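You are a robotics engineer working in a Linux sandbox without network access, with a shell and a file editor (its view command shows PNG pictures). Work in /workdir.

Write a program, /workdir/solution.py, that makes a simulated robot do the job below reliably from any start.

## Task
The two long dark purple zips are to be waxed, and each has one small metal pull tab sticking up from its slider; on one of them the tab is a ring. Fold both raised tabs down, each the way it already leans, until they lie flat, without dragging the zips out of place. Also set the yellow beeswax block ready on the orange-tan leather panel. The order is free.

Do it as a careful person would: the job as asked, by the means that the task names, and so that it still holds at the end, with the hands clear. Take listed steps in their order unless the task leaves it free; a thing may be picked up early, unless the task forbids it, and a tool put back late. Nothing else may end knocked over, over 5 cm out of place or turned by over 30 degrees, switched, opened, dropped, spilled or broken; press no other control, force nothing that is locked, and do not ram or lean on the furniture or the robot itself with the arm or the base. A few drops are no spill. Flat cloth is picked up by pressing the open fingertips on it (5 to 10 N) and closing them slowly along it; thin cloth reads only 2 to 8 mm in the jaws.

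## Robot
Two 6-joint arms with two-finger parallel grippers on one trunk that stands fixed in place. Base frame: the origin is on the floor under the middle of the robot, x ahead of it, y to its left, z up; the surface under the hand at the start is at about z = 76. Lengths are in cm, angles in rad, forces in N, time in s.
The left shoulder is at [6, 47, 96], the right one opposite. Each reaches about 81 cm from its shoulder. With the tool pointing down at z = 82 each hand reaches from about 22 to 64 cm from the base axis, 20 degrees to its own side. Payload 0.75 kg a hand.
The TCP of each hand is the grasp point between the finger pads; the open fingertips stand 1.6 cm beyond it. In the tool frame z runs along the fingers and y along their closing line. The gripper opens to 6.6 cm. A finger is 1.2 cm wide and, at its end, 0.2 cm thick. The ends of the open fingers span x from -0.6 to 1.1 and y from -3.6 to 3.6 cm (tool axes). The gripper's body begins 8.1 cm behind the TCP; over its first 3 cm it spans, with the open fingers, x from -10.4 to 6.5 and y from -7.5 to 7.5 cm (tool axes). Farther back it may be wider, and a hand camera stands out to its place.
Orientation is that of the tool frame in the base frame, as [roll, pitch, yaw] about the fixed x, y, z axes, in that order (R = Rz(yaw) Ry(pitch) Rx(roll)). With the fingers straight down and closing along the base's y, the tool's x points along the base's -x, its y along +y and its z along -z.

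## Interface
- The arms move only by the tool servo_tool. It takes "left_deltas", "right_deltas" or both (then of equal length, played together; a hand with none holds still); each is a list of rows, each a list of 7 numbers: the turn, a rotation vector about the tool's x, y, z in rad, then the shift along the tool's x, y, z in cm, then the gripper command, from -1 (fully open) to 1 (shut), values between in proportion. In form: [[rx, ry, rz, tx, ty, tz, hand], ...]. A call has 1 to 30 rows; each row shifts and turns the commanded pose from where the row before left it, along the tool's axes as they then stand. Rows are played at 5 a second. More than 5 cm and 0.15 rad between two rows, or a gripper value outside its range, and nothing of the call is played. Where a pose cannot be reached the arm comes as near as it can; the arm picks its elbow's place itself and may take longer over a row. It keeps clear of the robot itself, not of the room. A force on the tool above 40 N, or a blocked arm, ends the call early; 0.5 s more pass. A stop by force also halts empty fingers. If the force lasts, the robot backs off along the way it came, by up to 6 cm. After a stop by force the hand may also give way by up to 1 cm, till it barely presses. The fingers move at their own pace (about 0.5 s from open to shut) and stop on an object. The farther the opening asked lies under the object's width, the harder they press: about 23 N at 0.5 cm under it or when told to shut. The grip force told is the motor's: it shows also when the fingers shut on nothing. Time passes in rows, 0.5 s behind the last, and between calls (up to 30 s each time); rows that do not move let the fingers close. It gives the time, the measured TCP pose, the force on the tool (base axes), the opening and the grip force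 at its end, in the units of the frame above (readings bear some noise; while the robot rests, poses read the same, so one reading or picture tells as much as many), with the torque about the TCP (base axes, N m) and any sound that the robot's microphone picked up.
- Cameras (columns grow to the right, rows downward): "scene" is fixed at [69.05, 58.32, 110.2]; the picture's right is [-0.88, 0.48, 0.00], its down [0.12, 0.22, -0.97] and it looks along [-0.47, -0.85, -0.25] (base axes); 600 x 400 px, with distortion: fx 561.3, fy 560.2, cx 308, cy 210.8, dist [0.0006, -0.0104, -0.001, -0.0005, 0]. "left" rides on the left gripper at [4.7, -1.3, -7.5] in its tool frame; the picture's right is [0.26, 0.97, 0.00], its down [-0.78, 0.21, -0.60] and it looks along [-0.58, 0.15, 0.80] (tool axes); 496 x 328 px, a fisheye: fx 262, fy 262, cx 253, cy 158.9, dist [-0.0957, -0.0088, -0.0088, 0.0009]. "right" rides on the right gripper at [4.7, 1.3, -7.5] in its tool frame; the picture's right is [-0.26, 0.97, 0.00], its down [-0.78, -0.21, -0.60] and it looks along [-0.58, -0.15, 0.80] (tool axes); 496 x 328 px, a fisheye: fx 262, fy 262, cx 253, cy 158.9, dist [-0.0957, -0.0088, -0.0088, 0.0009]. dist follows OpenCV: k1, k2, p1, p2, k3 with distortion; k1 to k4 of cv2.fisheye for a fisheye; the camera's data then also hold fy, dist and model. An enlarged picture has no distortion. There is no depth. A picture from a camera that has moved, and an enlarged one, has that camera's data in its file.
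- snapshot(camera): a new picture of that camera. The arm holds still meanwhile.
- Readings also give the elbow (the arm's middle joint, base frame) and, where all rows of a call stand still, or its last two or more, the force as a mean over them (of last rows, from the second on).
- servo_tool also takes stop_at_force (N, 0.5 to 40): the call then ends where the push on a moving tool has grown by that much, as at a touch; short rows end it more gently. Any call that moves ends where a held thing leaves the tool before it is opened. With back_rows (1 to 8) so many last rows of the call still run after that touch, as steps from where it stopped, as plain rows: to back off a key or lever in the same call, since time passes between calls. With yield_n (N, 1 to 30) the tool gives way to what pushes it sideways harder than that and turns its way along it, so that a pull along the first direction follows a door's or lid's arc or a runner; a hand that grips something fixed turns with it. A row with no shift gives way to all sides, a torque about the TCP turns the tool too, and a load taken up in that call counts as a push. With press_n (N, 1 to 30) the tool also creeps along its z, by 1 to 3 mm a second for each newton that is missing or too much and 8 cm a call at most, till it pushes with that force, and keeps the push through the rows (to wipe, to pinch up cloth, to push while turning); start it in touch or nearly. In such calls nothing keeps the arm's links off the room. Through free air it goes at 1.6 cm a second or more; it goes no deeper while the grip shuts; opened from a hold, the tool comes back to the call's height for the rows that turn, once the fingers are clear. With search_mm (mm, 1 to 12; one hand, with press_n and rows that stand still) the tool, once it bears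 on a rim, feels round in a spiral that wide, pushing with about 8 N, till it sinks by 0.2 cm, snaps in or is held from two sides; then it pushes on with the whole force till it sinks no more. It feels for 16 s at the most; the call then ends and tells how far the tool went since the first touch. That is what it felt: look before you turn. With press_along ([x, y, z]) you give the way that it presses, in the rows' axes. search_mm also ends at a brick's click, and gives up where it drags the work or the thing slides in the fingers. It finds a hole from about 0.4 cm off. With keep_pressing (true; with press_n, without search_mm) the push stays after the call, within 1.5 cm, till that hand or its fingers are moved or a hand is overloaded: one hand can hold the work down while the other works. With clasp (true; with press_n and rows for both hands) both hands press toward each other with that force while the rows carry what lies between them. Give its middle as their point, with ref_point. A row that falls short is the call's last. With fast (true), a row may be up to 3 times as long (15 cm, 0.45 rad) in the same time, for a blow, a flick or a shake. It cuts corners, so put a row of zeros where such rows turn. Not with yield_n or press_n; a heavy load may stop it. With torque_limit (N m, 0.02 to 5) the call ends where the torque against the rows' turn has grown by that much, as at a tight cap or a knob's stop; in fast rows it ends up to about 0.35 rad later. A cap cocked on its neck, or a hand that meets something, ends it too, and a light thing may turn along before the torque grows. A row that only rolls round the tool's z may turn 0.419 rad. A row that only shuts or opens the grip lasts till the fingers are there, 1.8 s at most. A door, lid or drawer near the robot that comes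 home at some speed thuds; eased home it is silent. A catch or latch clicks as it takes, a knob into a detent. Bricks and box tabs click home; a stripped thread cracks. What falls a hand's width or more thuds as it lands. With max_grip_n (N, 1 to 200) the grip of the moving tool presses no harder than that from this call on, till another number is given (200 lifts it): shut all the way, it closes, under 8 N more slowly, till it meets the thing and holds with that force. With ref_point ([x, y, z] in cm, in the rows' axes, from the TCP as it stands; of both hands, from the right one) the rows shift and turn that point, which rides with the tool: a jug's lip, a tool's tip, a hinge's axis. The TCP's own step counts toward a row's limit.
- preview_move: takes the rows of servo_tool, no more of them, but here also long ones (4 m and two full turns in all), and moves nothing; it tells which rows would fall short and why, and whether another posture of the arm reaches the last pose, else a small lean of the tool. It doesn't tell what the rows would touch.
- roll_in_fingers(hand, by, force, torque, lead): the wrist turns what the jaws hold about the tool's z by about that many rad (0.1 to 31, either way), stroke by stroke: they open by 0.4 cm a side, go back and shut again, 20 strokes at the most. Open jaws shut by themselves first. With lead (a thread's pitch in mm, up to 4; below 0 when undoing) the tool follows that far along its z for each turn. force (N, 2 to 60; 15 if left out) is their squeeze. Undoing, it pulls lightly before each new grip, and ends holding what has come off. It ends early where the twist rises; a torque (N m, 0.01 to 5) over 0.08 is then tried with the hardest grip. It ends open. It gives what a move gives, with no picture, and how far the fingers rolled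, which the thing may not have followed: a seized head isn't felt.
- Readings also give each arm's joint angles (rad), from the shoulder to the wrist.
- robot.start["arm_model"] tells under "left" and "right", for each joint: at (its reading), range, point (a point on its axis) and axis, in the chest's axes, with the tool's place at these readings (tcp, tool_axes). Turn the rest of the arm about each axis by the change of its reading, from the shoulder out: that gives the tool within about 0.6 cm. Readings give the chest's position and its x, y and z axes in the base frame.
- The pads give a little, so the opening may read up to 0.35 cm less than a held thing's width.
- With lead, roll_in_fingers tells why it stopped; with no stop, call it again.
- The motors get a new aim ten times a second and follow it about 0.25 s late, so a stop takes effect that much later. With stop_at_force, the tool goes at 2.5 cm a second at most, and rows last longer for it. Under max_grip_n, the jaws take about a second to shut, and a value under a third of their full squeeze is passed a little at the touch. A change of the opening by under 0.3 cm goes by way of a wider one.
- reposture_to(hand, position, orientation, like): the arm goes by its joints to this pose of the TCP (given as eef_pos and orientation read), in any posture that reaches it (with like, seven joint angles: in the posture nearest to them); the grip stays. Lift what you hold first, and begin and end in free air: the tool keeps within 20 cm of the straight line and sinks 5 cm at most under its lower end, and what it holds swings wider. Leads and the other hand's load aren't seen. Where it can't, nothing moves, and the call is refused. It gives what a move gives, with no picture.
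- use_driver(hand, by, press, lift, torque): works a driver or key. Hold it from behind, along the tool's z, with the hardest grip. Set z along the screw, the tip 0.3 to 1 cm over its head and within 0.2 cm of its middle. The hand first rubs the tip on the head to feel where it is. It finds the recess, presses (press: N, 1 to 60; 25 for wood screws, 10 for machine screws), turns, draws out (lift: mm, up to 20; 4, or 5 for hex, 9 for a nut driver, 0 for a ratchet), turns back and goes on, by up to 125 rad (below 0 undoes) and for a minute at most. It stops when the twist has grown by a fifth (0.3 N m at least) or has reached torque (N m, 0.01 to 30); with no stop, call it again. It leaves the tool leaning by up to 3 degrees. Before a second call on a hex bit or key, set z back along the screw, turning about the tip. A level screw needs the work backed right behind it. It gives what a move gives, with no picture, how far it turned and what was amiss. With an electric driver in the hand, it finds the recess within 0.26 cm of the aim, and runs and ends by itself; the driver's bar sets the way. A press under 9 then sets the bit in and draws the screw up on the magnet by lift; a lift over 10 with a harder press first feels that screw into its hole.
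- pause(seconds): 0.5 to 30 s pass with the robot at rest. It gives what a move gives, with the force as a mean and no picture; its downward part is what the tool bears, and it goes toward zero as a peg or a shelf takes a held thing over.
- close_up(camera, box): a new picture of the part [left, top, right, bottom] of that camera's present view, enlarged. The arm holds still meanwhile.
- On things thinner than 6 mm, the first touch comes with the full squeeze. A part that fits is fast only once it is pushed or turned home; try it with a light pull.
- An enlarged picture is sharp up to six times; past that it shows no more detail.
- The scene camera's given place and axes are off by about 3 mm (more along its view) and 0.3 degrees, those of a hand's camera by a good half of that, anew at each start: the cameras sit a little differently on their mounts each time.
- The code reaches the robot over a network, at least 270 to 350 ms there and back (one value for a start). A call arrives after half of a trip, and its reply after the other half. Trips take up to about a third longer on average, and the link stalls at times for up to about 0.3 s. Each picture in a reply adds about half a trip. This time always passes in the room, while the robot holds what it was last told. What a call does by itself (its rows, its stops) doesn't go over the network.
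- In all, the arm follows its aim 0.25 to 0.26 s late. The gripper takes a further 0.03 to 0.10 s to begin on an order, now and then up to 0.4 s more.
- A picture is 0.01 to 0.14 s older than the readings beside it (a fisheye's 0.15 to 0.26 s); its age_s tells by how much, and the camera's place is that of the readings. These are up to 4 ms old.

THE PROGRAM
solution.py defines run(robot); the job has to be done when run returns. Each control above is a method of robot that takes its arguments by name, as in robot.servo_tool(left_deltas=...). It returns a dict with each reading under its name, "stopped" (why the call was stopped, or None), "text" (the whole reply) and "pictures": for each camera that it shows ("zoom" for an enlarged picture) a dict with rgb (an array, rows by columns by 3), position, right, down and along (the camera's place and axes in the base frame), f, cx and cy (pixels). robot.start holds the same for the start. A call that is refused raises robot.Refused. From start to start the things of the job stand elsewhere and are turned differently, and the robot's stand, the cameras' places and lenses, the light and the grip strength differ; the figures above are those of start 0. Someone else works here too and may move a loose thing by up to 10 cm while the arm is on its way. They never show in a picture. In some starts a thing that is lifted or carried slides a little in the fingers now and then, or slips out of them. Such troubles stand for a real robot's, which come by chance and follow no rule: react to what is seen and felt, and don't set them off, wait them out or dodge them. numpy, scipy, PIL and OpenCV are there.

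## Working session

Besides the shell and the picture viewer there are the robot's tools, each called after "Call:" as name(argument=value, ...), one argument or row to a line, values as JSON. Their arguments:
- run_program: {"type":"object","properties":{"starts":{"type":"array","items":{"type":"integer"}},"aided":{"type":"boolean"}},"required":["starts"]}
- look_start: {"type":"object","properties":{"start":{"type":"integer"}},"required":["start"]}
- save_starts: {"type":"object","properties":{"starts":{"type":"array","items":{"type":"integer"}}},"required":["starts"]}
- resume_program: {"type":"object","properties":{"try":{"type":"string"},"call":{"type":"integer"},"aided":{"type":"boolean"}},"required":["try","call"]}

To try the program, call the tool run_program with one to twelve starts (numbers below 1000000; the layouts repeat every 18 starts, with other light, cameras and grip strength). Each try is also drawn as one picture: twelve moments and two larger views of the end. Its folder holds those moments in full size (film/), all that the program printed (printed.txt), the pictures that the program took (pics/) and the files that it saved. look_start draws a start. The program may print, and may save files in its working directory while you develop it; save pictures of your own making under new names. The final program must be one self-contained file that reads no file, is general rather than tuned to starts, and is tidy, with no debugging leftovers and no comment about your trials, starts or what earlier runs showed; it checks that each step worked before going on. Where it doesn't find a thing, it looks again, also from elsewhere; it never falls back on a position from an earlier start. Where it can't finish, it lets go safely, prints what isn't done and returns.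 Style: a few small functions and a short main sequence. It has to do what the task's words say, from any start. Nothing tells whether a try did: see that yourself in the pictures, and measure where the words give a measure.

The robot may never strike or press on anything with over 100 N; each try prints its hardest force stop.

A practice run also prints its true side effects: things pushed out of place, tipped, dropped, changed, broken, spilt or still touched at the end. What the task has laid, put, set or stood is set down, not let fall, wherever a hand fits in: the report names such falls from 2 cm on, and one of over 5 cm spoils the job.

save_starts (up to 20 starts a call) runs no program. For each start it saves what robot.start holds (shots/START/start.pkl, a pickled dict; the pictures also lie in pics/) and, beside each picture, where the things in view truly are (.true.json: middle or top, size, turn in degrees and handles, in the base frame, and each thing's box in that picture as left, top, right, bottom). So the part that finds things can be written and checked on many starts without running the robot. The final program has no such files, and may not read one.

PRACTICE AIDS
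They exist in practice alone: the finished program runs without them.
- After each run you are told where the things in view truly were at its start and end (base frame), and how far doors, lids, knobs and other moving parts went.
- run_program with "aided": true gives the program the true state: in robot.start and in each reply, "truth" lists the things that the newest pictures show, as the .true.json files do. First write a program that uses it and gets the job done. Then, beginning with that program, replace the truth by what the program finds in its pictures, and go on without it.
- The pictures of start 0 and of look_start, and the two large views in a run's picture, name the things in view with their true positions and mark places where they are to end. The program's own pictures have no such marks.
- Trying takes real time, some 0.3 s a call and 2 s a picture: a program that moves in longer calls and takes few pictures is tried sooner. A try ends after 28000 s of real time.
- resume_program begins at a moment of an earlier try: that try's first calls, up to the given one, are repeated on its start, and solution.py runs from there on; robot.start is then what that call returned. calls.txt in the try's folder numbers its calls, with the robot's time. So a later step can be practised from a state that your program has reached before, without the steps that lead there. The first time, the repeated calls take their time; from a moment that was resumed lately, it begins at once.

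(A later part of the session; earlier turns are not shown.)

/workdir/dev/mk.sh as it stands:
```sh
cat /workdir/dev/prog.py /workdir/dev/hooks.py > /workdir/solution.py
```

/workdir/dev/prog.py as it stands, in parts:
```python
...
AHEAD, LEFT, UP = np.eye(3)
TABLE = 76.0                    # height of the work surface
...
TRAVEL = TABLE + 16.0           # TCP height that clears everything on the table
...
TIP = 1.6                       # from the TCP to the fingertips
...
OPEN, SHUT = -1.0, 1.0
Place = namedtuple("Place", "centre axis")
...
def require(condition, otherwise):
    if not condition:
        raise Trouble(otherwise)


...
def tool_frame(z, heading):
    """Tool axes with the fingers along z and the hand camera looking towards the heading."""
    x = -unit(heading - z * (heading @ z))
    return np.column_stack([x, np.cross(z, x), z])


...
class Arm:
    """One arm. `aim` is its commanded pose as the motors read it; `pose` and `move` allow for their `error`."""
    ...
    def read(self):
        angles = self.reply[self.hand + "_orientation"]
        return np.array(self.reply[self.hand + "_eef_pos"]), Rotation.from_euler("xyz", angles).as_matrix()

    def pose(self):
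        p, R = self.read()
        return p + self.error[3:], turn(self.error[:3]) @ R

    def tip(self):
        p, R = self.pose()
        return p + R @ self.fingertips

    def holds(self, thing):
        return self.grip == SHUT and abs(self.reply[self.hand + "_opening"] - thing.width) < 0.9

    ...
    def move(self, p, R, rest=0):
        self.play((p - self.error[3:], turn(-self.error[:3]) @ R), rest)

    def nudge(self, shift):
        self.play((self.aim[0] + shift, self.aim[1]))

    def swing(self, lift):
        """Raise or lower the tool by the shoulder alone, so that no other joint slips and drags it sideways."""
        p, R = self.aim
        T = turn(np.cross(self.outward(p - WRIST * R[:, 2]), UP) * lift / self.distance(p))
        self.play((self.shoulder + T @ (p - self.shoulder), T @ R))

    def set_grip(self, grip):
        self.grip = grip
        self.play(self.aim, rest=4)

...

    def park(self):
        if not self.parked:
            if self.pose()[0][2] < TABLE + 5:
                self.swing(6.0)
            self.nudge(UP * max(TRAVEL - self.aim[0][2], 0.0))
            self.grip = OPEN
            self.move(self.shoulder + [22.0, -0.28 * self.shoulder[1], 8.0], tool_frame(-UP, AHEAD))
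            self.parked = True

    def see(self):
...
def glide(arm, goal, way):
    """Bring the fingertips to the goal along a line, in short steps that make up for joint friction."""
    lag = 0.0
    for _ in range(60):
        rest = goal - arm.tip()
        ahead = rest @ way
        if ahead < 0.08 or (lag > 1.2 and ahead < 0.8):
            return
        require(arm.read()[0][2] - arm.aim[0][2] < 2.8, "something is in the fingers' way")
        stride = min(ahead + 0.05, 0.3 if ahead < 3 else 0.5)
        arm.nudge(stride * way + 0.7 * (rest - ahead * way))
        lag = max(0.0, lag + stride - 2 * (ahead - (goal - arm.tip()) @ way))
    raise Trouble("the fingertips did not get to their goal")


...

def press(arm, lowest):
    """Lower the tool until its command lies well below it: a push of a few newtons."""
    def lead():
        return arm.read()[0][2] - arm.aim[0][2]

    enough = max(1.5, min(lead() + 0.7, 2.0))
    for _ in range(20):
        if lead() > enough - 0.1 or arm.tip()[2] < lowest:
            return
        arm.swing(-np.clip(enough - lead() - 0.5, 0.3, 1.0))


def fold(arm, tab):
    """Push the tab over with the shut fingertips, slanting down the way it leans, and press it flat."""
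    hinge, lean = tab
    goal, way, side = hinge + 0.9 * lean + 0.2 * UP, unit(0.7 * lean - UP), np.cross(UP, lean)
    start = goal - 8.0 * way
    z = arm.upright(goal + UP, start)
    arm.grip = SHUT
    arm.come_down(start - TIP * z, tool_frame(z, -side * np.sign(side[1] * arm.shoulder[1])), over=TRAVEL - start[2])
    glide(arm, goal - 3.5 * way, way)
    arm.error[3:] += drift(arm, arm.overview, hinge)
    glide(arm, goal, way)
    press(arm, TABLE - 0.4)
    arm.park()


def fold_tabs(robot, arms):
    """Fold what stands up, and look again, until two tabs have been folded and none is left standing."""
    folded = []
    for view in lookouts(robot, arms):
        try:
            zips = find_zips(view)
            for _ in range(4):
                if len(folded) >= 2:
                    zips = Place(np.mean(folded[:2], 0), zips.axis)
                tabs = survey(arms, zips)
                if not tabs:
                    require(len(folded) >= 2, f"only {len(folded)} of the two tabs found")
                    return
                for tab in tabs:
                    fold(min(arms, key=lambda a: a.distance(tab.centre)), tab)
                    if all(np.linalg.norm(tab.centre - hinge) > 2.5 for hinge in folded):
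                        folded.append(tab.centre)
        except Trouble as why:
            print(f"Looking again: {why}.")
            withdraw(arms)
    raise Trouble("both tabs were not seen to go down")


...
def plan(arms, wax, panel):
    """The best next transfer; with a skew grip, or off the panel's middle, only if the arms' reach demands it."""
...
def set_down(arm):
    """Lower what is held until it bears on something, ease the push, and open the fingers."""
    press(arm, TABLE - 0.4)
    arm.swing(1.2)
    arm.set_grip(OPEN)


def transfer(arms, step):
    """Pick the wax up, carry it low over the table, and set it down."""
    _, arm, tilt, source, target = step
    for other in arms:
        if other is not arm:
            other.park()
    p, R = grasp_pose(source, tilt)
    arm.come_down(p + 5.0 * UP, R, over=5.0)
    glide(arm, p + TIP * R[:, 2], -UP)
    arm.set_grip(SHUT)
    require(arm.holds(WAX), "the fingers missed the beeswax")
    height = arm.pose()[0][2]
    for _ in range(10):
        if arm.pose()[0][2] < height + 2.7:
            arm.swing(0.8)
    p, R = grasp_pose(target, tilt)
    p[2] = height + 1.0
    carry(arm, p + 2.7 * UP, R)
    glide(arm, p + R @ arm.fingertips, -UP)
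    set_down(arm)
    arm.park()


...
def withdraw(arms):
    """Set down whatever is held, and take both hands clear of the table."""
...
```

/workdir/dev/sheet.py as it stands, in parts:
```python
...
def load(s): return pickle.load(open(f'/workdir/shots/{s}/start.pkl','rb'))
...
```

```bash
cd /workdir; python - <<'EOF'
s=open('/workdir/dev/prog.py').read()
def rep(a,b):
    global s
    assert s.count(a)==1,(a,s.count(a))
    s=s.replace(a,b)
rep('''    def holds(self, thing):''','''    def lead(self):
        """How far the command lies below the tool: a measure of its push."""
        return self.read()[0][2] - self.aim[0][2]

    def holds(self, thing):''')
rep('''    def set_grip(self, grip):''','''    def ease(self):
        """Take the push off the tool without lifting it."""
        self.swing(max(self.lead() - 0.3, 0.0))

    def set_grip(self, grip):''')
rep('''    def park(self):
        if not self.parked:
            if self.pose()[0][2] < TABLE + 5:
                self.swing(6.0)
            self.nudge(UP * max(TRAVEL - self.aim[0][2], 0.0))
            self.grip = OPEN
            self.move(self.shoulder + [22.0, -0.28 * self.shoulder[1], 8.0], tool_frame(-UP, AHEAD))
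            self.parked = True
''','''    def unwind(self, p, R):
        """Go to the pose by the joints if the wrist has flipped over, since no straight move undoes that."""
        joints = self.hand + "_joint angles"
        if abs(self.reply[joints][4]) > 2.0:
            self.reply = self.robot.reposture_to(hand=self.hand, position=p.tolist(), like=list(self.robot.start[joints]),
                                                 orientation=Rotation.from_matrix(R).as_euler("xyz").tolist())
            self.aim = self.read()

    def park(self):
        if not self.parked:
            home = self.shoulder + [22.0, -0.28 * self.shoulder[1], 8.0], tool_frame(-UP, AHEAD)
            if self.pose()[0][2] < TABLE + 5:
                self.swing(6.0)
            self.swing(max(TRAVEL - self.aim[0][2], 0.0))
            self.unwind(*home)
            self.grip = OPEN
            self.move(*home)
            self.parked = True
''')
rep('''require(arm.read()[0][2] - arm.aim[0][2] < 2.8,''','''require(arm.lead() < 2.8,''')
rep('''    def lead():
        return arm.read()[0][2] - arm.aim[0][2]

    enough = max(1.5, min(lead() + 0.7, 2.0))
    for _ in range(20):
        if lead() > enough - 0.1 or arm.tip()[2] < lowest:
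            return
        arm.swing(-np.clip(enough - lead() - 0.5, 0.3, 1.0))
''','''    enough = np.clip(arm.lead() + 0.7, 1.5, 2.0)
    for _ in range(20):
        if arm.lead() > enough - 0.1 or arm.tip()[2] < TABLE - 0.4:
            return
        arm.swing(-np.clip(enough - arm.lead() - 0.5, 0.3, 1.0))
''')
rep("def press(arm, lowest):","def press(arm):")
s=s.replace("press(arm, TABLE - 0.4)","press(arm)")
rep('''    arm.swing(1.2)
''','''    arm.ease()
''')
rep('''    glide(arm, p + TIP * R[:, 2], -UP)
''','''    glide(arm, p + TIP * R[:, 2], -UP)
    arm.ease()
''')
rep('''            except Trouble as why:
                print(f"Withdrawing: {why}.")''','''            except (Trouble, arm.robot.Refused) as why:
                print(f"Withdrawing: {why}.")''')
open('/workdir/dev/prog.py','w').write(s)
EOF
python - <<'EOF'
import pickle
s=pickle.load(open('/workdir/shots/16/start.pkl','rb'))
open('/workdir/solution.py','w').write(open('/workdir/dev/prog.py').read()+f'''

def run(robot):
    now = robot.start
    print("joints", now["right_joint angles"], now["right_eef_pos"])
    arm = Arm.__new__(Arm)
    arm.robot, arm.hand, arm.reply = robot, "right", dict(now)
    now["right_joint angles"] = {list(s['right_joint angles'])!r}
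    arm.shoulder, arm.error, arm.grip, arm.parked = np.array([6., -47, 96]), np.zeros(6), OPEN, False
    arm.aim = arm.read()
    withdraw([arm])
    print("joints", arm.reply["right_joint angles"], arm.reply["right_eef_pos"], arm.parked)
''')
EOF
```

```text
(no output)
```

Call:
resume_program(
  try="runs/017_start16",
  call=303,
  aided=true,
)

```text
start 16: the program ran to its end; ended at 480 s after 3 calls; force stops 4, the hardest at 40 N; side effects: none; picture: runs/020_start16/film.png
truly, at the start (base frame, cm): zip pull middle [58.5, 6.4, 77.2], turned to 60.0 degrees (shut 0.0, open 165.0); zip pull middle [58.9, 13.7, 77.3], turned to 60.0 degrees (shut 0.0, open 165.0); beeswax block middle [43.2, -2.2, 77.0], turned -80.0 degrees; stiff leather panel middle [58.7, -19.5, 76.1], turned 48.0 degrees; stiff leather panel middle [38.5, -12.4, 76.1], turned -139.0 degrees; felt dauber middle [37.1, -25.1, 78.7], turned -135.0 degrees; stiff leather panel middle [49.9, -23.7, 76.1], turned -130.0 degrees; nail brush middle [46.3, -34.3, 77.7], turned -45.0 degrees; zip tape middle [58.4, 11.0, 76.4], turned to 0.0 degrees (shut 0.0, open 100.0); zip pull middle [58.8, 16.6, 76.5], turned to -0.0 degrees (shut 0.0, open 165.0); zip tape middle [57.8, 7.1, 76.2], turned to 0.0 degrees (shut 0.0, open 100.0); zip slider middle [58.1, 6.9, 76.2], slid to 0.0 (shut 0.0, open 31.2); zip slider middle [59.3, 13.2, 76.2], slid to -0.0 (shut 0.0, open 36.4); zip tape middle [60.5, 12.4, 76.3], turned to -0.0 degrees (shut 0.0, open 100.0); zip tape middle [61.1, 14.0, 76.1], turned to -0.0 degrees (shut 0.0, open 100.0); zip pull middle [62.8, 19.7, 76.7], turned to -0.0 degrees (shut 0.0, open 165.0)
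truly, at the end (base frame, cm): zip pull middle [58.5, 6.4, 77.2], turned to 60.0 degrees (shut 0.0, open 165.0); zip pull middle [58.9, 13.7, 77.3], turned to 60.0 degrees (shut 0.0, open 165.0); beeswax block middle [58.0, -17.5, 77.3], turned 134.0 degrees; stiff leather panel middle [59.7, -18.5, 76.1], turned 48.0 degrees; felt dauber middle [37.1, -25.1, 78.7], turned -135.0 degrees; nail brush middle [46.3, -34.3, 77.7], turned -45.0 degrees; stiff leather panel middle [49.9, -23.7, 76.1], turned -130.0 degrees; stiff leather panel middle [38.5, -12.4, 76.1], turned -139.0 degrees; empty bobbin middle [60.1, -31.8, 76.6], turned -55.0 degrees; zip pull middle [58.8, 16.6, 76.5], turned to -0.0 degrees (shut 0.0, open 165.0); empty bobbin middle [63.6, -28.3, 76.6], turned -95.0 degrees
truly, parts that move: zip pull turns from 0 (shut) to 165 (open) degrees: 60 at the start, 60 to 60 on the way, 60 at the end; zip pull turns from 0 (shut) to 165 (open) degrees: 60 at the start, 60 to 60 on the way, 60 at the end; zip tape turns from 0 (shut) to 100 (open) degrees: 0 at the start, 0 to 0 on the way, 0 at the end; zip pull turns from 0 (shut) to 165 (open) degrees: -0 at the start, -0 to -0 on the way, -0 at the end; zip tape turns from 0 (shut) to 100 (open) degrees: 0 at the start, 0 to 0 on the way, 0 at the end; zip slider slides from 0 (shut) to 312 (open) mm: 0 at the start, 0 to 0 on the way, 0 at the end; zip slider slides from 0 (shut) to 364 (open) mm: -0 at the start, -0 to -0 on the way, -0 at the end; zip tape turns from 0 (shut) to 100 (open) degrees: -0 at the start, -0 to -0 on the way, -0 at the end
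joints [0.656, -0.138, 0.0, 1.883, 3.063, -1.342, -2.257] [32.56, -28.42, 101.42]
joints [0.539, -0.335, 0.0, 1.984, -0.003, 1.494, 0.539] [28.04, -33.88, 103.95] True
```

```bash
cd /workdir; sh dev/mk.sh
```

```text
(no output)
```

Call:
run_program(
  starts=[20,1,22,50,57],
  aided=true,
)

```text
start 20: the program ran to its end; ended at 335 s after 209 calls; force stops 0; side effects: none; picture: runs/021_start20/film.png
truly, at the start (base frame, cm): zip pull middle [58.5, 6.4, 77.2], turned to 60.0 degrees (shut 0.0, open 165.0); zip pull middle [58.9, 13.7, 77.3], turned to 60.0 degrees (shut 0.0, open 165.0); beeswax block middle [43.4, 0.6, 77.0], turned 106.0 degrees; stiff leather panel middle [54.4, -8.4, 76.1], turned -60.0 degrees; stiff leather panel middle [38.5, -12.4, 76.1], turned -139.0 degrees; felt dauber middle [37.1, -25.1, 78.7], turned -135.0 degrees; zip pull middle [58.8, 16.6, 76.5], turned to -0.0 degrees (shut 0.0, open 165.0); stiff leather panel middle [49.9, -23.7, 76.1], turned -130.0 degrees; zip tape middle [58.4, 10.9, 76.4], turned to 0.0 degrees (shut 0.0, open 100.0); zip slider middle [59.4, 13.2, 76.2], slid to -0.0 (shut 0.0, open 36.4); zip tape middle [57.8, 7.0, 76.2], turned to 0.0 degrees (shut 0.0, open 100.0); zip tape middle [60.5, 12.4, 76.3], turned to -0.0 degrees (shut 0.0, open 100.0); zip slider middle [58.1, 6.9, 76.2], slid to 0.0 (shut 0.0, open 31.2); zip tape middle [61.1, 14.0, 76.1], turned to -0.0 degrees (shut 0.0, open 100.0); zip pull middle [62.8, 19.7, 76.7], turned to -0.0 degrees (shut 0.0, open 165.0); zip tape middle [63.1, 14.5, 76.3], turned to 0.4 degrees (shut 0.0, open 100.0)
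truly, at the end (base frame, cm): zip pull middle [59.0, 5.9, 76.5], turned to -0.0 degrees (shut 0.0, open 165.0); zip pull middle [58.6, 14.1, 76.5], turned to -0.0 degrees (shut 0.0, open 165.0); beeswax block middle [55.3, -8.7, 77.3], turned 31.0 degrees; stiff leather panel middle [54.4, -8.4, 76.1], turned -60.0 degrees; felt dauber middle [37.1, -25.1, 78.7], turned -135.0 degrees; nail brush middle [46.3, -34.3, 77.7], turned -45.0 degrees; stiff leather panel middle [49.9, -23.7, 76.1], turned -130.0 degrees; stiff leather panel middle [38.5, -12.4, 76.1], turned -139.0 degrees; empty bobbin middle [60.1, -31.8, 76.6], turned -55.0 degrees; zip pull middle [58.8, 16.6, 76.5], turned to -0.0 degrees (shut 0.0, open 165.0)
truly, parts that move: zip pull turns from 0 (shut) to 165 (open) degrees: 60 at the start, -0 to 60 on the way, -0 at the end; zip pull turns from 0 (shut) to 165 (open) degrees: 60 at the start, -0 to 60 on the way, -0 at the end; zip pull turns from 0 (shut) to 165 (open) degrees: -0 at the start, -0 to -0 on the way, -0 at the end; zip tape turns from 0 (shut) to 100 (open) degrees: 0 at the start, 0 to 0.2 on the way, 0.1 at the end; zip slider slides from 0 (shut) to 364 (open) mm: -0 at the start, -0 to -0 on the way, 0 at the end; zip tape turns from 0 (shut) to 100 (open) degrees: 0 at the start, -0.4 to 0 on the way, -0 at the end; zip tape turns from 0 (shut) to 100 (open) degrees: -0 at the start, -0 to 0.2 on the way, -0 at the end; zip slider slides from 0 (shut) to 312 (open) mm: 0 at the start, 0 to 2.5 on the way, 2.5 at the end
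raised_tabs  [(59.42,13.55,134) (58.28,6.82,-46)]
drift  [ 0.02 -0.01  0.  ]
drift  [ 0.03 -0.05  0.  ]
raised_tabs  []
Done: folding the two tabs flat.
Done: setting the beeswax on the panel.

start 1: the program ran to its end; ended at 410 s after 271 calls; force stops 0; side effects: none; picture: runs/021_start1/film.png
truly, at the start (base frame, cm): zip pull middle [58.5, 6.4, 77.2], turned to 60.0 degrees (shut 0.0, open 165.0); zip pull middle [58.9, 13.7, 77.3], turned to 60.0 degrees (shut 0.0, open 165.0); beeswax block middle [46.6, 3.3, 77.0], turned -42.0 degrees; stiff leather panel middle [55.8, -8.8, 76.1], turned -36.0 degrees; stiff leather panel middle [38.5, -12.4, 76.1], turned -139.0 degrees; felt dauber middle [37.1, -25.1, 78.7], turned -135.0 degrees; zip pull middle [58.8, 16.6, 76.5], turned to -0.0 degrees (shut 0.0, open 165.0); zip tape middle [58.4, 11.0, 76.4], turned to 0.0 degrees (shut 0.0, open 100.0); zip slider middle [59.3, 13.2, 76.2], slid to -0.0 (shut 0.0, open 36.4); stiff leather panel middle [49.9, -23.7, 76.1], turned -130.0 degrees; zip tape middle [57.8, 7.1, 76.2], turned to 0.0 degrees (shut 0.0, open 100.0); zip slider middle [58.1, 6.9, 76.2], slid to 0.0 (shut 0.0, open 31.2); zip tape middle [60.5, 12.4, 76.3], turned to -0.0 degrees (shut 0.0, open 100.0); zip tape middle [61.1, 14.0, 76.1], turned to -0.0 degrees (shut 0.0, open 100.0); zip pull middle [62.8, 19.7, 76.7], turned to -0.0 degrees (shut 0.0, open 165.0); zip tape middle [63.1, 14.5, 76.3], turned to 0.4 degrees (shut 0.0, open 100.0)
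truly, at the end (base frame, cm): zip pull middle [59.0, 5.9, 76.5], turned to -0.0 degrees (shut 0.0, open 165.0); zip pull middle [58.7, 14.0, 76.5], turned to -0.0 degrees (shut 0.0, open 165.0); beeswax block middle [56.4, -8.6, 77.3], turned -125.0 degrees; stiff leather panel middle [55.8, -8.8, 76.1], turned -36.0 degrees; felt dauber middle [37.1, -25.1, 78.7], turned -135.0 degrees; nail brush middle [46.3, -34.3, 77.7], turned -45.0 degrees; stiff leather panel middle [38.5, -12.4, 76.1], turned -139.0 degrees; stiff leather panel middle [49.9, -23.7, 76.1], turned -130.0 degrees; empty bobbin middle [60.1, -31.8, 76.6], turned -55.0 degrees; zip pull middle [58.8, 16.6, 76.5], turned to -0.0 degrees (shut 0.0, open 165.0); empty bobbin middle [63.6, -28.3, 76.6], turned -95.0 degrees
truly, parts that move: zip pull turns from 0 (shut) to 165 (open) degrees: 60 at the start, -0 to 60 on the way, -0 at the end; zip pull turns from 0 (shut) to 165 (open) degrees: 60 at the start, -0.1 to 60 on the way, -0.1 at the end; zip pull turns from 0 (shut) to 165 (open) degrees: -0 at the start, -0 to -0 on the way, -0 at the end; zip tape turns from 0 (shut) to 100 (open) degrees: 0 at the start, 0 to 0.2 on the way, 0.2 at the end; zip slider slides from 0 (shut) to 364 (open) mm: -0 at the start, -0 to 0.4 on the way, 0.4 at the end; zip tape turns from 0 (shut) to 100 (open) degrees: 0 at the start, -0.4 to 0 on the way, 0 at the end; zip slider slides from 0 (shut) to 312 (open) mm: 0 at the start, 0 to 1.5 on the way, 1.5 at the end; zip tape turns from 0 (shut) to 100 (open) degrees: -0 at the start, -0 to 0.3 on the way, -0 at the end
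raised_tabs  [(59.24,13.60,133) (58.51,6.88,-47)]
drift  [-0.15 -0.12  0.  ]
drift  [ 0.05 -0.21  0.  ]
raised_tabs  []
Done: folding the two tabs flat.
Done: setting the beeswax on the panel.

start 22: the program ran to its end; ended at 346 s after 213 calls; force stops 0; side effects: none; picture: runs/021_start22/film.png
truly, at the start (base frame, cm): zip pull middle [58.5, 6.4, 77.2], turned to 60.0 degrees (shut 0.0, open 165.0); zip pull middle [58.9, 13.7, 77.3], turned to 60.0 degrees (shut 0.0, open 165.0); beeswax block middle [43.8, -1.9, 77.0], turned -99.0 degrees; stiff leather panel middle [59.5, -13.2, 76.1], turned -166.0 degrees; stiff leather panel middle [38.5, -12.4, 76.1], turned -139.0 degrees; felt dauber middle [37.1, -25.1, 78.7], turned -135.0 degrees; stiff leather panel middle [49.9, -23.7, 76.1], turned -130.0 degrees; nail brush middle [46.3, -34.3, 77.7], turned -45.0 degrees; zip pull middle [58.8, 16.6, 76.5], turned to -0.0 degrees (shut 0.0, open 165.0); zip tape middle [58.4, 10.9, 76.4], turned to 0.0 degrees (shut 0.0, open 100.0); zip tape middle [57.8, 7.0, 76.2], turned to 0.0 degrees (shut 0.0, open 100.0); zip slider middle [59.4, 13.2, 76.2], slid to -0.0 (shut 0.0, open 36.4); zip slider middle [58.1, 6.9, 76.2], slid to 0.0 (shut 0.0, open 31.2); zip tape middle [60.5, 12.4, 76.3], turned to -0.0 degrees (shut 0.0, open 100.0); zip tape middle [61.1, 14.0, 76.1], turned to -0.0 degrees (shut 0.0, open 100.0); zip tape middle [61.9, 2.6, 76.1], turned to 0.0 degrees (shut 0.0, open 100.0)
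truly, at the end (base frame, cm): zip pull middle [59.0, 5.9, 76.5], turned to -0.0 degrees (shut 0.0, open 165.0); zip pull middle [58.7, 14.0, 76.5], turned to -0.0 degrees (shut 0.0, open 165.0); beeswax block middle [59.4, -13.4, 77.3], turned -116.0 degrees; stiff leather panel middle [59.5, -13.2, 76.1], turned -166.0 degrees; felt dauber middle [37.1, -25.1, 78.7], turned -135.0 degrees; nail brush middle [46.3, -34.3, 77.7], turned -45.0 degrees; stiff leather panel middle [49.9, -23.7, 76.1], turned -130.0 degrees; stiff leather panel middle [38.5, -12.4, 76.1], turned -139.0 degrees; empty bobbin middle [60.1, -31.8, 76.6], turned -55.0 degrees; empty bobbin middle [63.6, -28.3, 76.6], turned -95.0 degrees
truly, parts that move: zip pull turns from 0 (shut) to 165 (open) degrees: 60 at the start, -0 to 60 on the way, -0 at the end; zip pull turns from 0 (shut) to 165 (open) degrees: 60 at the start, -0 to 60 on the way, -0 at the end; zip pull turns from 0 (shut) to 165 (open) degrees: -0 at the start, -0 to -0 on the way, -0 at the end; zip tape turns from 0 (shut) to 100 (open) degrees: 0 at the start, 0 to 0.3 on the way, 0 at the end; zip tape turns from 0 (shut) to 100 (open) degrees: 0 at the start, -0.2 to 0 on the way, 0 at the end; zip slider slides from 0 (shut) to 364 (open) mm: -0 at the start, -0 to 0.6 on the way, 0.6 at the end; zip slider slides from 0 (shut) to 312 (open) mm: 0 at the start, 0 to 1.9 on the way, 1.9 at the end; zip tape turns from 0 (shut) to 100 (open) degrees: -0 at the start, -0 to 0.3 on the way, -0 at the end
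raised_tabs  [(59.50,12.93,132) (58.42,6.27,-48)]
drift  [-0.    0.14  0.  ]
drift  [ 0.2  -0.01  0.  ]
raised_tabs  []
Done: folding the two tabs flat.
Done: setting the beeswax on the panel.

start 50: the program ran to its end; ended at 495 s after 311 calls; force stops 0; side effects: none; picture: runs/021_start50/film.png
truly, at the start (base frame, cm): zip pull middle [58.5, 6.4, 77.2], turned to 60.0 degrees (shut 0.0, open 165.0); zip pull middle [58.9, 13.7, 77.3], turned to 60.0 degrees (shut 0.0, open 165.0); beeswax block middle [48.5, -11.5, 77.0], turned -36.0 degrees; stiff leather panel middle [61.3, -15.8, 76.1], turned -129.0 degrees; stiff leather panel middle [38.5, -12.4, 76.1], turned -139.0 degrees; felt dauber middle [37.1, -25.1, 78.7], turned -135.0 degrees; stiff leather panel middle [49.9, -23.7, 76.1], turned -130.0 degrees; nail brush middle [46.3, -34.3, 77.7], turned -45.0 degrees; zip pull middle [58.8, 16.6, 76.5], turned to -0.0 degrees (shut 0.0, open 165.0); zip tape middle [58.4, 10.9, 76.4], turned to 0.0 degrees (shut 0.0, open 100.0); zip slider middle [59.4, 13.2, 76.2], slid to -0.0 (shut 0.0, open 36.4); zip tape middle [60.5, 12.4, 76.3], turned to -0.0 degrees (shut 0.0, open 100.0); zip tape middle [61.1, 14.0, 76.1], turned to -0.0 degrees (shut 0.0, open 100.0); zip tape middle [57.8, 7.0, 76.2], turned to 0.0 degrees (shut 0.0, open 100.0); zip pull middle [62.8, 19.7, 76.7], turned to -0.0 degrees (shut 0.0, open 165.0); zip slider middle [58.1, 6.9, 76.2], slid to 0.0 (shut 0.0, open 31.2)
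truly, at the end (base frame, cm): zip pull middle [59.0, 6.0, 76.5], turned to -0.0 degrees (shut 0.0, open 165.0); zip pull middle [58.6, 14.1, 76.5], turned to -0.0 degrees (shut 0.0, open 165.0); beeswax block middle [61.1, -15.7, 77.3], turned 163.0 degrees; stiff leather panel middle [61.3, -15.8, 76.1], turned -129.0 degrees; felt dauber middle [37.1, -25.1, 78.7], turned -135.0 degrees; nail brush middle [46.3, -34.3, 77.7], turned -45.0 degrees; stiff leather panel middle [49.9, -23.7, 76.1], turned -130.0 degrees; stiff leather panel middle [38.5, -12.4, 76.1], turned -139.0 degrees; empty bobbin middle [60.1, -31.8, 76.6], turned -55.0 degrees; zip pull middle [58.8, 16.6, 76.5], turned to -0.0 degrees (shut 0.0, open 165.0); empty bobbin middle [63.6, -28.3, 76.6], turned -95.0 degrees
truly, parts that move: zip pull turns from 0 (shut) to 165 (open) degrees: 60 at the start, -0 to 60 on the way, -0 at the end; zip pull turns from 0 (shut) to 165 (open) degrees: 60 at the start, -0 to 60 on the way, -0 at the end; zip pull turns from 0 (shut) to 165 (open) degrees: -0 at the start, -0 to -0 on the way, -0 at the end; zip tape turns from 0 (shut) to 100 (open) degrees: 0 at the start, 0 to 0.2 on the way, 0.2 at the end; zip slider slides from 0 (shut) to 364 (open) mm: -0 at the start, -0 to 0.3 on the way, 0.3 at the end; zip tape turns from 0 (shut) to 100 (open) degrees: -0 at the start, -0 to 0.1 on the way, 0.1 at the end; zip tape turns from 0 (shut) to 100 (open) degrees: -0 at the start, -0 to -0 on the way, -0 at the end; zip tape turns from 0 (shut) to 100 (open) degrees: 0 at the start, -0.2 to 0 on the way, 0 at the end
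raised_tabs  [(59.20,13.71,133) (58.29,6.95,-47)]
drift  [-0.06  0.08  0.  ]
drift  [ 0.12 -0.14  0.  ]
raised_tabs  []
Done: folding the two tabs flat.
Looking again: the fingers missed the beeswax.
Done: setting the beeswax on the panel.

start 57: the program ran to its end; ended at 349 s after 223 calls; force stops 0; side effects: none; picture: runs/021_start57/film.png
truly, at the start (base frame, cm): zip pull middle [36.9, -4.1, 77.2], turned to 60.0 degrees (shut 0.0, open 165.0); zip pull middle [32.0, 1.3, 77.3], turned to 60.0 degrees (shut 0.0, open 165.0); beeswax block middle [31.2, -20.6, 77.0], turned 125.0 degrees; stiff leather panel middle [45.4, -21.6, 76.1], turned 77.0 degrees; felt dauber middle [44.0, -41.5, 78.7], turned -90.0 degrees; zip pull middle [30.5, 8.3, 76.7], turned to -0.0 degrees (shut 0.0, open 165.0); zip tape middle [32.1, 8.3, 76.4], turned to 0.9 degrees (shut 0.0, open 100.0); zip slider middle [31.8, 8.2, 76.4], slid to 0.0 (shut 0.0, open 31.7); zip tape middle [38.0, 7.6, 76.2], turned to -0.4 degrees (shut 0.0, open 100.0); zip tape middle [34.4, 4.8, 76.3], turned to 0.4 degrees (shut 0.0, open 100.0); sewing needle middle [39.6, 18.9, 78.7], turned 56.0 degrees; zip slider middle [35.9, 4.7, 76.2], slid to 0.0 (shut 0.0, open 38.2); zip tape middle [33.1, 12.7, 76.1], turned to 0.3 degrees (shut 0.0, open 100.0); zip tape middle [39.2, 10.5, 76.1], turned to -0.0 degrees (shut 0.0, open 100.0); zip tape middle [38.8, 12.5, 76.1], turned to -0.4 degrees (shut 0.0, open 100.0); zip tape middle [33.3, 3.1, 76.1], turned to -0.0 degrees (shut 0.0, open 100.0)
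truly, at the end (base frame, cm): zip pull middle [37.4, -4.1, 76.5], turned to -0.0 degrees (shut 0.0, open 165.0); zip pull middle [31.5, 1.4, 76.5], turned to -0.0 degrees (shut 0.0, open 165.0); beeswax block middle [45.2, -22.2, 77.3], turned -12.0 degrees; stiff leather panel middle [45.4, -21.6, 76.1], turned 77.0 degrees; thread cone middle [35.3, 37.3, 80.8], turned 105.0 degrees; linen thread roll middle [35.4, 29.6, 77.9], turned -92.0 degrees; thread cone middle [43.0, 37.0, 80.8], turned -93.0 degrees; clear cone sleeve middle [43.0, 37.0, 80.1], turned -93.0 degrees; linen thread roll middle [35.3, 23.8, 77.7], turned -102.0 degrees; stiff leather panel middle [36.0, -31.5, 76.1], turned -94.0 degrees; thread spool middle [43.2, 29.7, 77.7], turned -96.0 degrees; printed needle cork middle [34.5, 18.9, 77.5], turned 64.0 degrees; sewing needle middle [39.2, 19.8, 78.5], turned 57.0 degrees; plain needle cork middle [41.7, 25.0, 77.4], turned 52.0 degrees; sewing needle middle [39.6, 18.9, 78.7], turned 56.0 degrees; sewing needle middle [39.5, 19.2, 78.0], turned 56.0 degrees
truly, parts that move: zip pull turns from 0 (shut) to 165 (open) degrees: 60 at the start, -0.1 to 60 on the way, -0.1 at the end; zip pull turns from 0 (shut) to 165 (open) degrees: 60 at the start, 12.2 to 60 on the way, 12.2 at the end; zip pull turns from 0 (shut) to 165 (open) degrees: -0 at the start, -0 to -0 on the way, -0 at the end; zip tape turns from 0 (shut) to 100 (open) degrees: 0.9 at the start, 0.8 to 0.9 on the way, 0.8 at the end; zip slider slides from 0 (shut) to 317 (open) mm: 0 at the start, 0 to 0 on the way, 0 at the end; zip tape turns from 0 (shut) to 100 (open) degrees: -0.4 at the start, -0.4 to -0.3 on the way, -0.3 at the end; zip tape turns from 0 (shut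) to 100 (open) degrees: 0.4 at the start, 0.3 to 0.6 on the way, 0.3 at the end; zip slider slides from 0 (shut) to 382 (open) mm: 0 at the start, 0 to 0 on the way, 0 at the end
raised_tabs  [(36.01,-4.38,-6) (32.07,1.00,174)]
drift  [0.02 0.01 0.  ]
drift  [0.15 0.02 0.  ]
raised_tabs  []
Done: folding the two tabs flat.
Done: setting the beeswax on the panel.
```

```bash
cd /workdir; for k in 20 50 1; do echo == $k; grep -n "<< plan\|<< locate\|> transfer" runs/021_start$k/trace.txt | cut -c1-120; done; awk '/>> transfer/{n++} n==1{print}' runs/021_start50/trace.txt | cut -c1-150 | head -40; python dev/folds.py runs/021_*
```

```text
== 20
167:<< locate (55.00,-8.80,30)
169:<< locate (44.00,0.20,108)
171:<< plan T(right tilt 16 (44.00,0.20,108) -> (55.00,-8.80,30))
175:<< locate (43.69,0.67,105)
177:<< locate None
179:<< plan T(right tilt 16 (43.69,0.67,105) -> (55.00,-8.80,30))
180:>> transfer
249:<< locate None
251:<< plan T(right tilt 16 (55.00,-8.80,30) -> (55.00,-8.80,30))
255:<< locate (55.54,-8.49,30)
257:<< locate (54.27,-8.49,30)
== 50
169:<< locate (61.40,-15.80,141)
171:<< locate (48.20,-11.40,144)
173:<< plan T(right tilt 32 (48.20,-11.40,-36) -> (61.40,-15.80,-19))
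177:<< locate (48.74,-11.09,144)
179:<< locate (61.34,-15.31,141)
181:<< plan T(right tilt 28 (48.74,-11.09,-36) -> (61.34,-15.31,-9))
182:>> transfer
210:<< locate (61.40,-15.80,141)
212:<< locate (52.80,-4.40,144)
214:<< plan T(left tilt 44 (52.80,-4.40,-36) -> (48.36,-8.44,-68))
218:<< locate (53.11,-4.56,144)
220:<< locate (61.34,-15.98,141)
222:<< plan T(left tilt 44 (53.11,-4.56,-36) -> (48.65,-8.57,-68))
223:>> transfer
293:<< locate (61.40,-15.80,141)
295:<< plan T(right tilt 32 (48.65,-8.57,112) -> (61.40,-15.80,-19))
299:<< locate (48.65,-7.64,114)
301:<< locate (61.64,-15.49,144)
303:<< plan T(right tilt 32 (48.65,-7.64,114) -> (61.64,-15.49,-16))
304:>> transfer
381:<< locate None
383:<< plan T(right tilt 32 (61.64,-15.49,-16) -> (61.64,-15.49,-16))
387:<< locate (61.33,-15.49,165)
389:<< locate (61.22,-15.43,141)
== 1
167:<< locate (54.80,-8.60,54)
169:<< locate (45.20,3.80,138)
171:<< plan T(left tilt 16 (45.20,3.80,-42) -> (45.20,3.80,-108))
175:<< locate (47.30,3.57,138)
177:<< plan T(left tilt 20 (47.30,3.57,-42) -> (47.30,3.57,-99))
181:<< locate (47.30,3.49,141)
183:<< locate (56.88,-8.60,57)
185:<< plan T(left tilt 20 (47.30,3.49,-39) -> (47.30,3.49,-99))
186:>> transfer
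250:<< locate (54.80,-8.60,54)
252:<< plan T(right tilt 32 (47.30,3.49,81) -> (54.80,-8.60,54))
256:<< locate (47.07,3.88,81)
258:<< locate (56.39,-8.29,57)
260:<< plan T(right tilt 32 (47.07,3.88,81) -> (56.39,-8.29,57))
261:>> transfer
332:<< locate None
334:<< plan T(right tilt 24 (56.39,-8.29,57) -> (56.39,-8.29,57))
338:<< locate (56.54,-8.06,57)
340:<< locate (55.59,-8.78,54)
>> transfer
268 r [ 48.24 -10.85  87.54] [ 0.39  0.03 -0.35] [-15.0, -17.6, 0.2] 6.6  
270 r [ 48.66 -10.51  82.98] [-0.02 -0.3  -0.78] [1.0, 2.4, 3.9] 6.6  
>> glide
271 r [ 48.65 -10.77  82.44] [ 0.05 -0.45 -0.74] [4.6, 6.1, 4.6] 6.6  
272 r [ 48.76 -11.02  82.04] [ 0.   -0.42 -0.84] [4.1, 5.7, 5.2] 6.6  
273 r [ 48.81 -11.1   81.57] [-0.06 -0.38 -0.87] [2.9, 6.4, 5.7] 6.6  
274 r [ 48.81 -11.18  81.1 ] [-0.1 -0.3 -0.9] [2.7, 6.3, 5.8] 6.6  
275 r [ 48.82 -11.18  80.67] [-0.15 -0.24 -0.97] [3.5, 4.4, 6.0] 6.6  
276 r [ 48.75 -11.23  79.96] [-0.14 -0.13 -0.76] [-0.4, -0.3, 5.2] 6.6  
277 r [ 48.68 -11.32  79.5 ] [-0.09  0.05 -0.61] [-8.4, -10.7, 4.5] 6.6  
278 r [ 48.63 -11.3   79.06] [ 0.01  0.19 -0.47] [-15.6, -18.1, 3.6] 6.6  
280 r [ 48.73 -11.16  78.74] [-0.01  0.21 -0.45] [-15.5, -17.7, 3.4] 6.6  
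281 r [ 48.7  -11.09  78.45] [ 0.02  0.19 -0.46] [-13.3, -16.8, 4.5] 6.6  
282 r [ 48.73 -11.06  78.15] [ 0.03  0.16 -0.46] [-14.9, -17.9, 5.0] 6.6  
283 r [ 48.79 -10.96  77.98] [-0.01  0.05 -0.58] [-9.0, -11.1, 3.2] 6.6  
284 r [ 48.87 -10.85  77.84] [-0.12 -0.15 -0.74] [-3.0, -3.7, 5.4] 6.6  
285 r [ 48.89 -10.87  77.64] [-0.23 -0.29 -0.84] [4.2, 5.9, 5.1] 6.6  
286 r [ 48.72 -11.05  77.25] [-0.17 -0.27 -0.75] [4.2, 7.0, 4.1] 6.6  
287 r [ 48.74 -11.04  77.12] [-0.17 -0.31 -0.9 ] [2.4, 4.1, 4.4] 6.6  
288 r [ 48.72 -11.07  76.9 ] [-0.15 -0.31 -0.83] [0.0, 1.7, 6.9] 6.6  
<< glide None
290 r [ 48.72 -11.07  76.89] [-0.03 -0.18 -0.3 ] [2.8, 4.4, 4.0] 6.6  
292 r [ 48.72 -11.1   76.86] [-0.03 -0.15 -0.27] [1.0, 2.2, 2.7] 0.0  
294 r [ 49.53 -10.1   80.87] [0.3  0.21 1.75] [8.2, 11.1, -6.7] 0.0  
295 r [50.41 -9.01 89.09] [0.31 0.19 2.  ] [7.6, 9.3, -5.5] 0.0  
299 r [ 28.13 -33.69 102.63] [-0.25  0.03  0.04] [10.9, 7.2, 4.8] 6.6  
>> locate
<< locate (61.40,-15.80,141)
>> locate
<< locate (52.80,-4.40,144)
>> plan
<< plan T(left tilt 44 (52.80,-4.40,-36) -> (48.36,-8.44,-68))
307 l [43.98  2.08 91.71] [-0.16 -0.38 -0.53] [-14.3, 17.6, -3.1] 6.6  
309 l [44.27  1.59 88.23] [-0.44  0.1  -1.04] [3.6, -4.4, 6.3] 6.6  
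>> locate
<< locate (53.11,-4.56,144)
>> locate
<< locate (61.34,-15.98,141)
>> plan
021_start1    ring e= 0.10 n3 sd0.06 d=0.86 true 0.96 zf76.58 end -0.1 hz76.5 | tab  e=-0.29 n2 sd0.04 d=1.23 true 0.94 zf76.65 end -0.1 hz76.5
021_start20   ring e=-0.10 n4 sd0.08 d=0.93 true 0.83 zf76.77 end -0.1 hz76.5 | tab  e=-0.10 n2 sd0.02 d=1.16 true 1.06 zf76.76 end -0.1 hz76.5
021_start22   ring e=-0.01 n4 sd0.04 d=1.08 true 1.07 zf76.31 end -0.1 hz76.5 | tab  e=-0.46 n2 sd0.01 d=1.03 true 0.57 zf76.36 end -0.0 hz76.5
021_start50   ring e= 0.04 n4 sd0.04 d=1.03 true 1.07 zf76.61 end -0.1 hz76.5 | tab  e=-0.28 n2 sd0.03 d=1.08 true 0.80 zf76.54 end -0.1 hz76.5
021_start57   ring e=-0.06 n3 sd0.06 d=1.07 true 1.01 zf76.33 end -0.1 hz76.5 | tab  e= 0.13 n3 sd0.02 d=1.05 true 1.18 zf76.39 end -0.2 hz76.5
ring -0.01 0.07
tab -0.2 0.2
```

View /workdir/runs/021_start50/film.png

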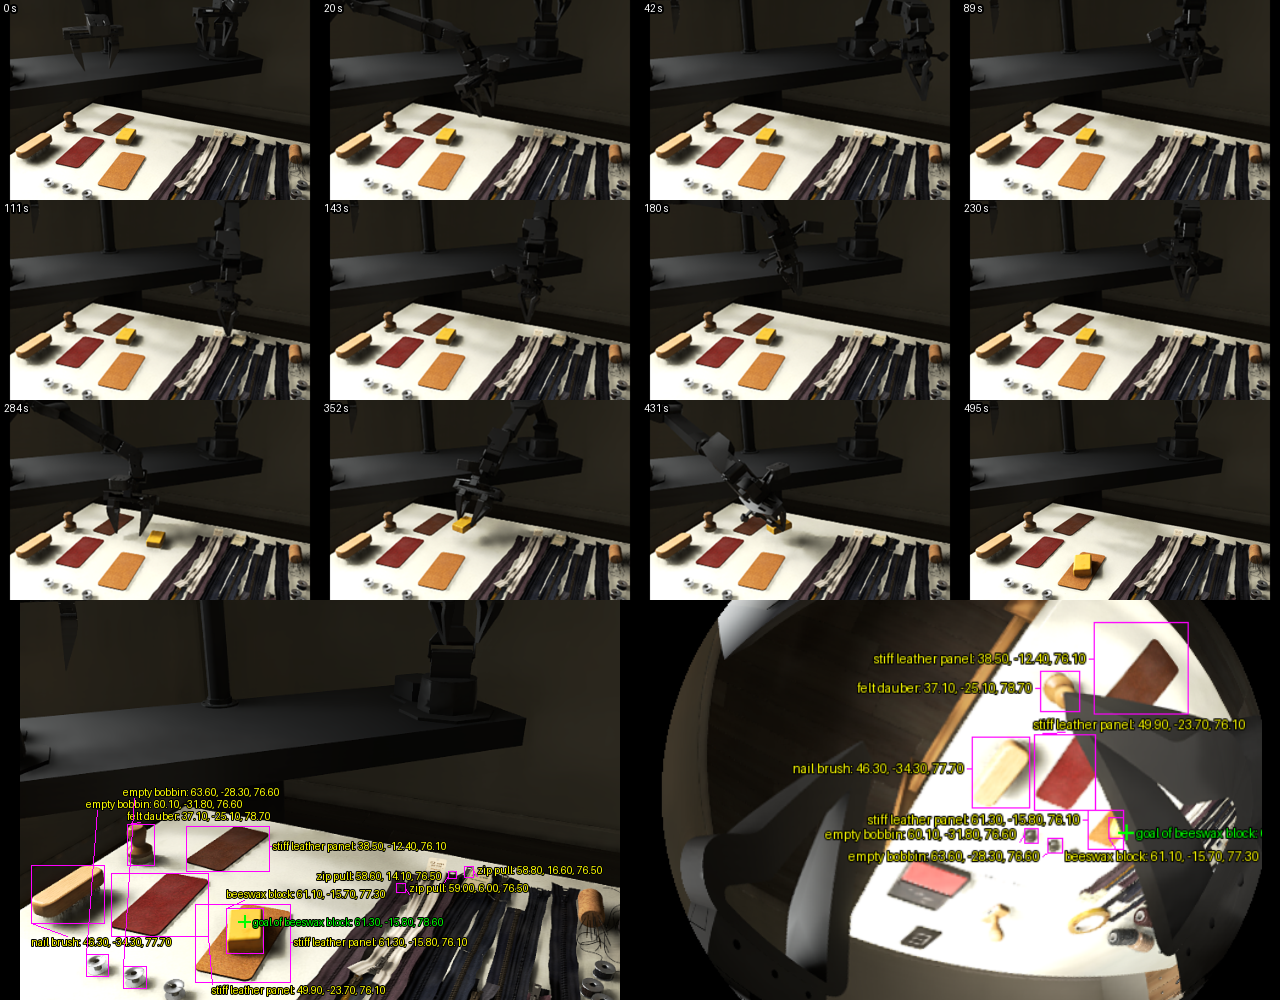

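```bash
cd /workdir; python -m pyflakes dev/prog.py 2>&1 | head; awk 'length>120{print FILENAME": "FNR": "length}' dev/prog.py; wc -l dev/prog.py; grep -n "open(\|pickle\|truth\|print" dev/prog.py; sed -n '/^def grasp_pose/,/^def margin/p' dev/prog.py; python - <<'EOF'
import sys,pickle,numpy as np
sys.path.insert(0,'/workdir/dev')
from prog import *
class Rb: pass
rb=Rb(); rb.start=pickle.load(open('/workdir/shots/20/start.pkl','rb'))
arms=[Arm(rb,'right'),Arm(rb,'left')]
L=pickle.load(open('/workdir/runs/015_start20/log.pkl','rb'))
al=[l for l in L if 'errors' in l][-1]
for a in arms: a.error=[e for v,e in zip(al['views'],al['errors']) if v['hand']==a.hand][-1]
hd=lambda d: np.array([np.cos(np.radians(d)),np.sin(np.radians(d)),0])
t=plan(arms,Place(np.array([52.2,-1,76]),hd(99)),Place(np.array([55,-8.8,76]),hd(30)))
print(t.arm.hand,np.degrees(t.tilt),t.source,t.target)
EOF
```

```text
python3.13: No module named pyflakes
dev/prog.py: 212: 122
dev/prog.py: 323: 121
dev/prog.py: 397: 122
dev/prog.py: 555: 123
dev/prog.py: 561: 123
dev/prog.py: 582: 123
695 dev/prog.py
484:            print(f"Looking again: {why}.")
665:            print(f"Looking again: {why}.")
683:                print(f"Withdrawing: {why}.")
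692:            print(f"Done: {job}.")
694:            print(f"NOT done: {job} ({why}).")
def grasp_pose(place, tilt):
    """The TCP's pose with the fingertips on the long sides of the wax, just clear of the table."""
    z = leaning(place.axis, tilt)
    return level(place.centre) + (TABLE + 0.55 + np.sin(tilt)) * UP - TIP * z, tool_frame(z, place.axis)


def stance(arm, place, tilt, slack, facing):
    """The place, turned by as little as lets the arm reach it at that tilt (`slack` degrees at most), and the turn."""
    for angle in np.radians(sorted(range(-slack, slack + 1, 10), key=abs)):
        axis = turn(angle * UP) @ place.axis
        turned = Place(place.centre, axis * np.copysign(1, axis @ facing))
        p, R = grasp_pose(turned, tilt)
        if arm.reaches(p, R[:, 2]):
            return turned, abs(angle)
    return None, np.inf


def transfers(arm, wax, goal, slack):
    """The ways for one arm to take the wax level to the goal; little tilt, a square grip and lying straight cost least."""
    for tilt in np.radians(np.arange(0, 45, 4)):
        source, skew = stance(arm, wax, tilt, slack, arm.outward(wax.centre))
        if source:
            target, askew = stance(arm, goal, tilt, 90, arm.outward(goal.centre) + 0.3 * source.axis)
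            if target:
                yield Transfer(tilt + 2 * skew + 0.5 * askew + arm.distance(goal.centre) / 1000, arm, tilt, source, target)


def deliveries(arm, wax, panel, slack, nearer):
    """Transfers onto the panel, to a point of its centre line up to so much nearer than its middle."""
    shift = nearer * panel.axis * (panel.axis @ arm.outward(panel.centre))
    return transfers(arm, wax, Place(panel.centre - shift, panel.axis), slack)


def relays(arms, wax, panel, slack, nearer):
    """Transfers to a spot on the way from which the other arm can go on to the panel."""
    for (one, other), share in itertools.product((arms, arms[::-1]), (0.0, 0.25, 0.5)):
        spot = wax.centre + share * (panel.centre - wax.centre) - 2 * nearer * other.outward(wax.centre)
        for first in transfers(one, wax, Place(spot, other.outward(spot)), slack):
            for second in deliveries(other, first.target, panel, slack, nearer):
                yield first._replace(cost=first.cost + second.cost)


def plan(arms, wax, panel):
    """The best next transfer; with a skew grip, or off the panel's middle, only if the arms' reach demands it."""
    for leeway in ((0, 0.0), (10, 0.0), (10, 3.0), (20, 3.0)):
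        ways = [t for arm in arms for t in deliveries(arm, wax, panel, *leeway)] or list(relays(arms, wax, panel, *leeway))
        if ways:
            return min(ways, key=lambda t: t.cost)
    raise Trouble("the beeswax or the panel is out of reach")


def inspect(arms, wax, panel):
    """Hover as for the grasp until the wax is seen where it was expected: its place, and that view."""
    for _ in range(4):
        _, arm, tilt, source, _ = plan(arms, wax, panel)
        for other in arms:
            if other is not arm:
                other.park()
        p, R = grasp_pose(source, min(tilt, 0.35))
        arm.come_down(p + 10.0 * UP - (5.0 + 8.0 * np.sin(tilt)) * source.axis, R, over=4.0)
        view = arm.see()
        expected, wax = wax, locate(view, WAX, wax.centre, 14.0)
        require(wax, "the beeswax is not where it was")
        if np.linalg.norm(wax.centre - expected.centre) < 2.0 and abs(wax.axis @ expected.axis) > 0.95:
            return wax, view
    raise Trouble("the beeswax does not stay in one place")


def carry(arm, p, R):
    """Take the tool to the pose at the height it has, making up for joint friction on the way."""
    lead = (arm.aim[0] - arm.read()[0]) * UP
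    for p, R in between(arm.pose(), (p, R), 1.5):
        arm.move(p + lead, R)
        require(arm.holds(WAX), "the beeswax slipped out")
        lead += 0.8 * (p - arm.pose()[0]) * UP


def set_down(arm):
    """Lower what is held until it bears on something, ease the push, and open the fingers."""
    press(arm)
    arm.ease()
    arm.set_grip(OPEN)


def transfer(arms, step):
    """Pick the wax up, carry it low over the table, and set it down."""
    _, arm, tilt, source, target = step
    for other in arms:
        if other is not arm:
            other.park()
    p, R = grasp_pose(source, tilt)
    arm.come_down(p + 5.0 * UP, R, over=5.0)
    glide(arm, p + TIP * R[:, 2], -UP)
    arm.ease()
    arm.set_grip(SHUT)
    require(arm.holds(WAX), "the fingers missed the beeswax")
    height = arm.pose()[0][2]
    for _ in range(10):
        if arm.pose()[0][2] < height + 2.7:
            arm.swing(0.8)
    p, R = grasp_pose(target, tilt)
    p[2] = height + 1.0
    carry(arm, p + 2.7 * UP, R)
    glide(arm, p + R @ arm.fingertips, -UP)
    set_down(arm)
    arm.park()


def margin(wax, panel):
right 36.0 Place(centre=array([52.2, -1. , 76. ]), axis=array([0.01745241, 0.9998477 , 0.        ])) Place(centre=array([55. , -8.8, 76. ]), axis=array([0.8660254, 0.5      , 0.       ]))
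```

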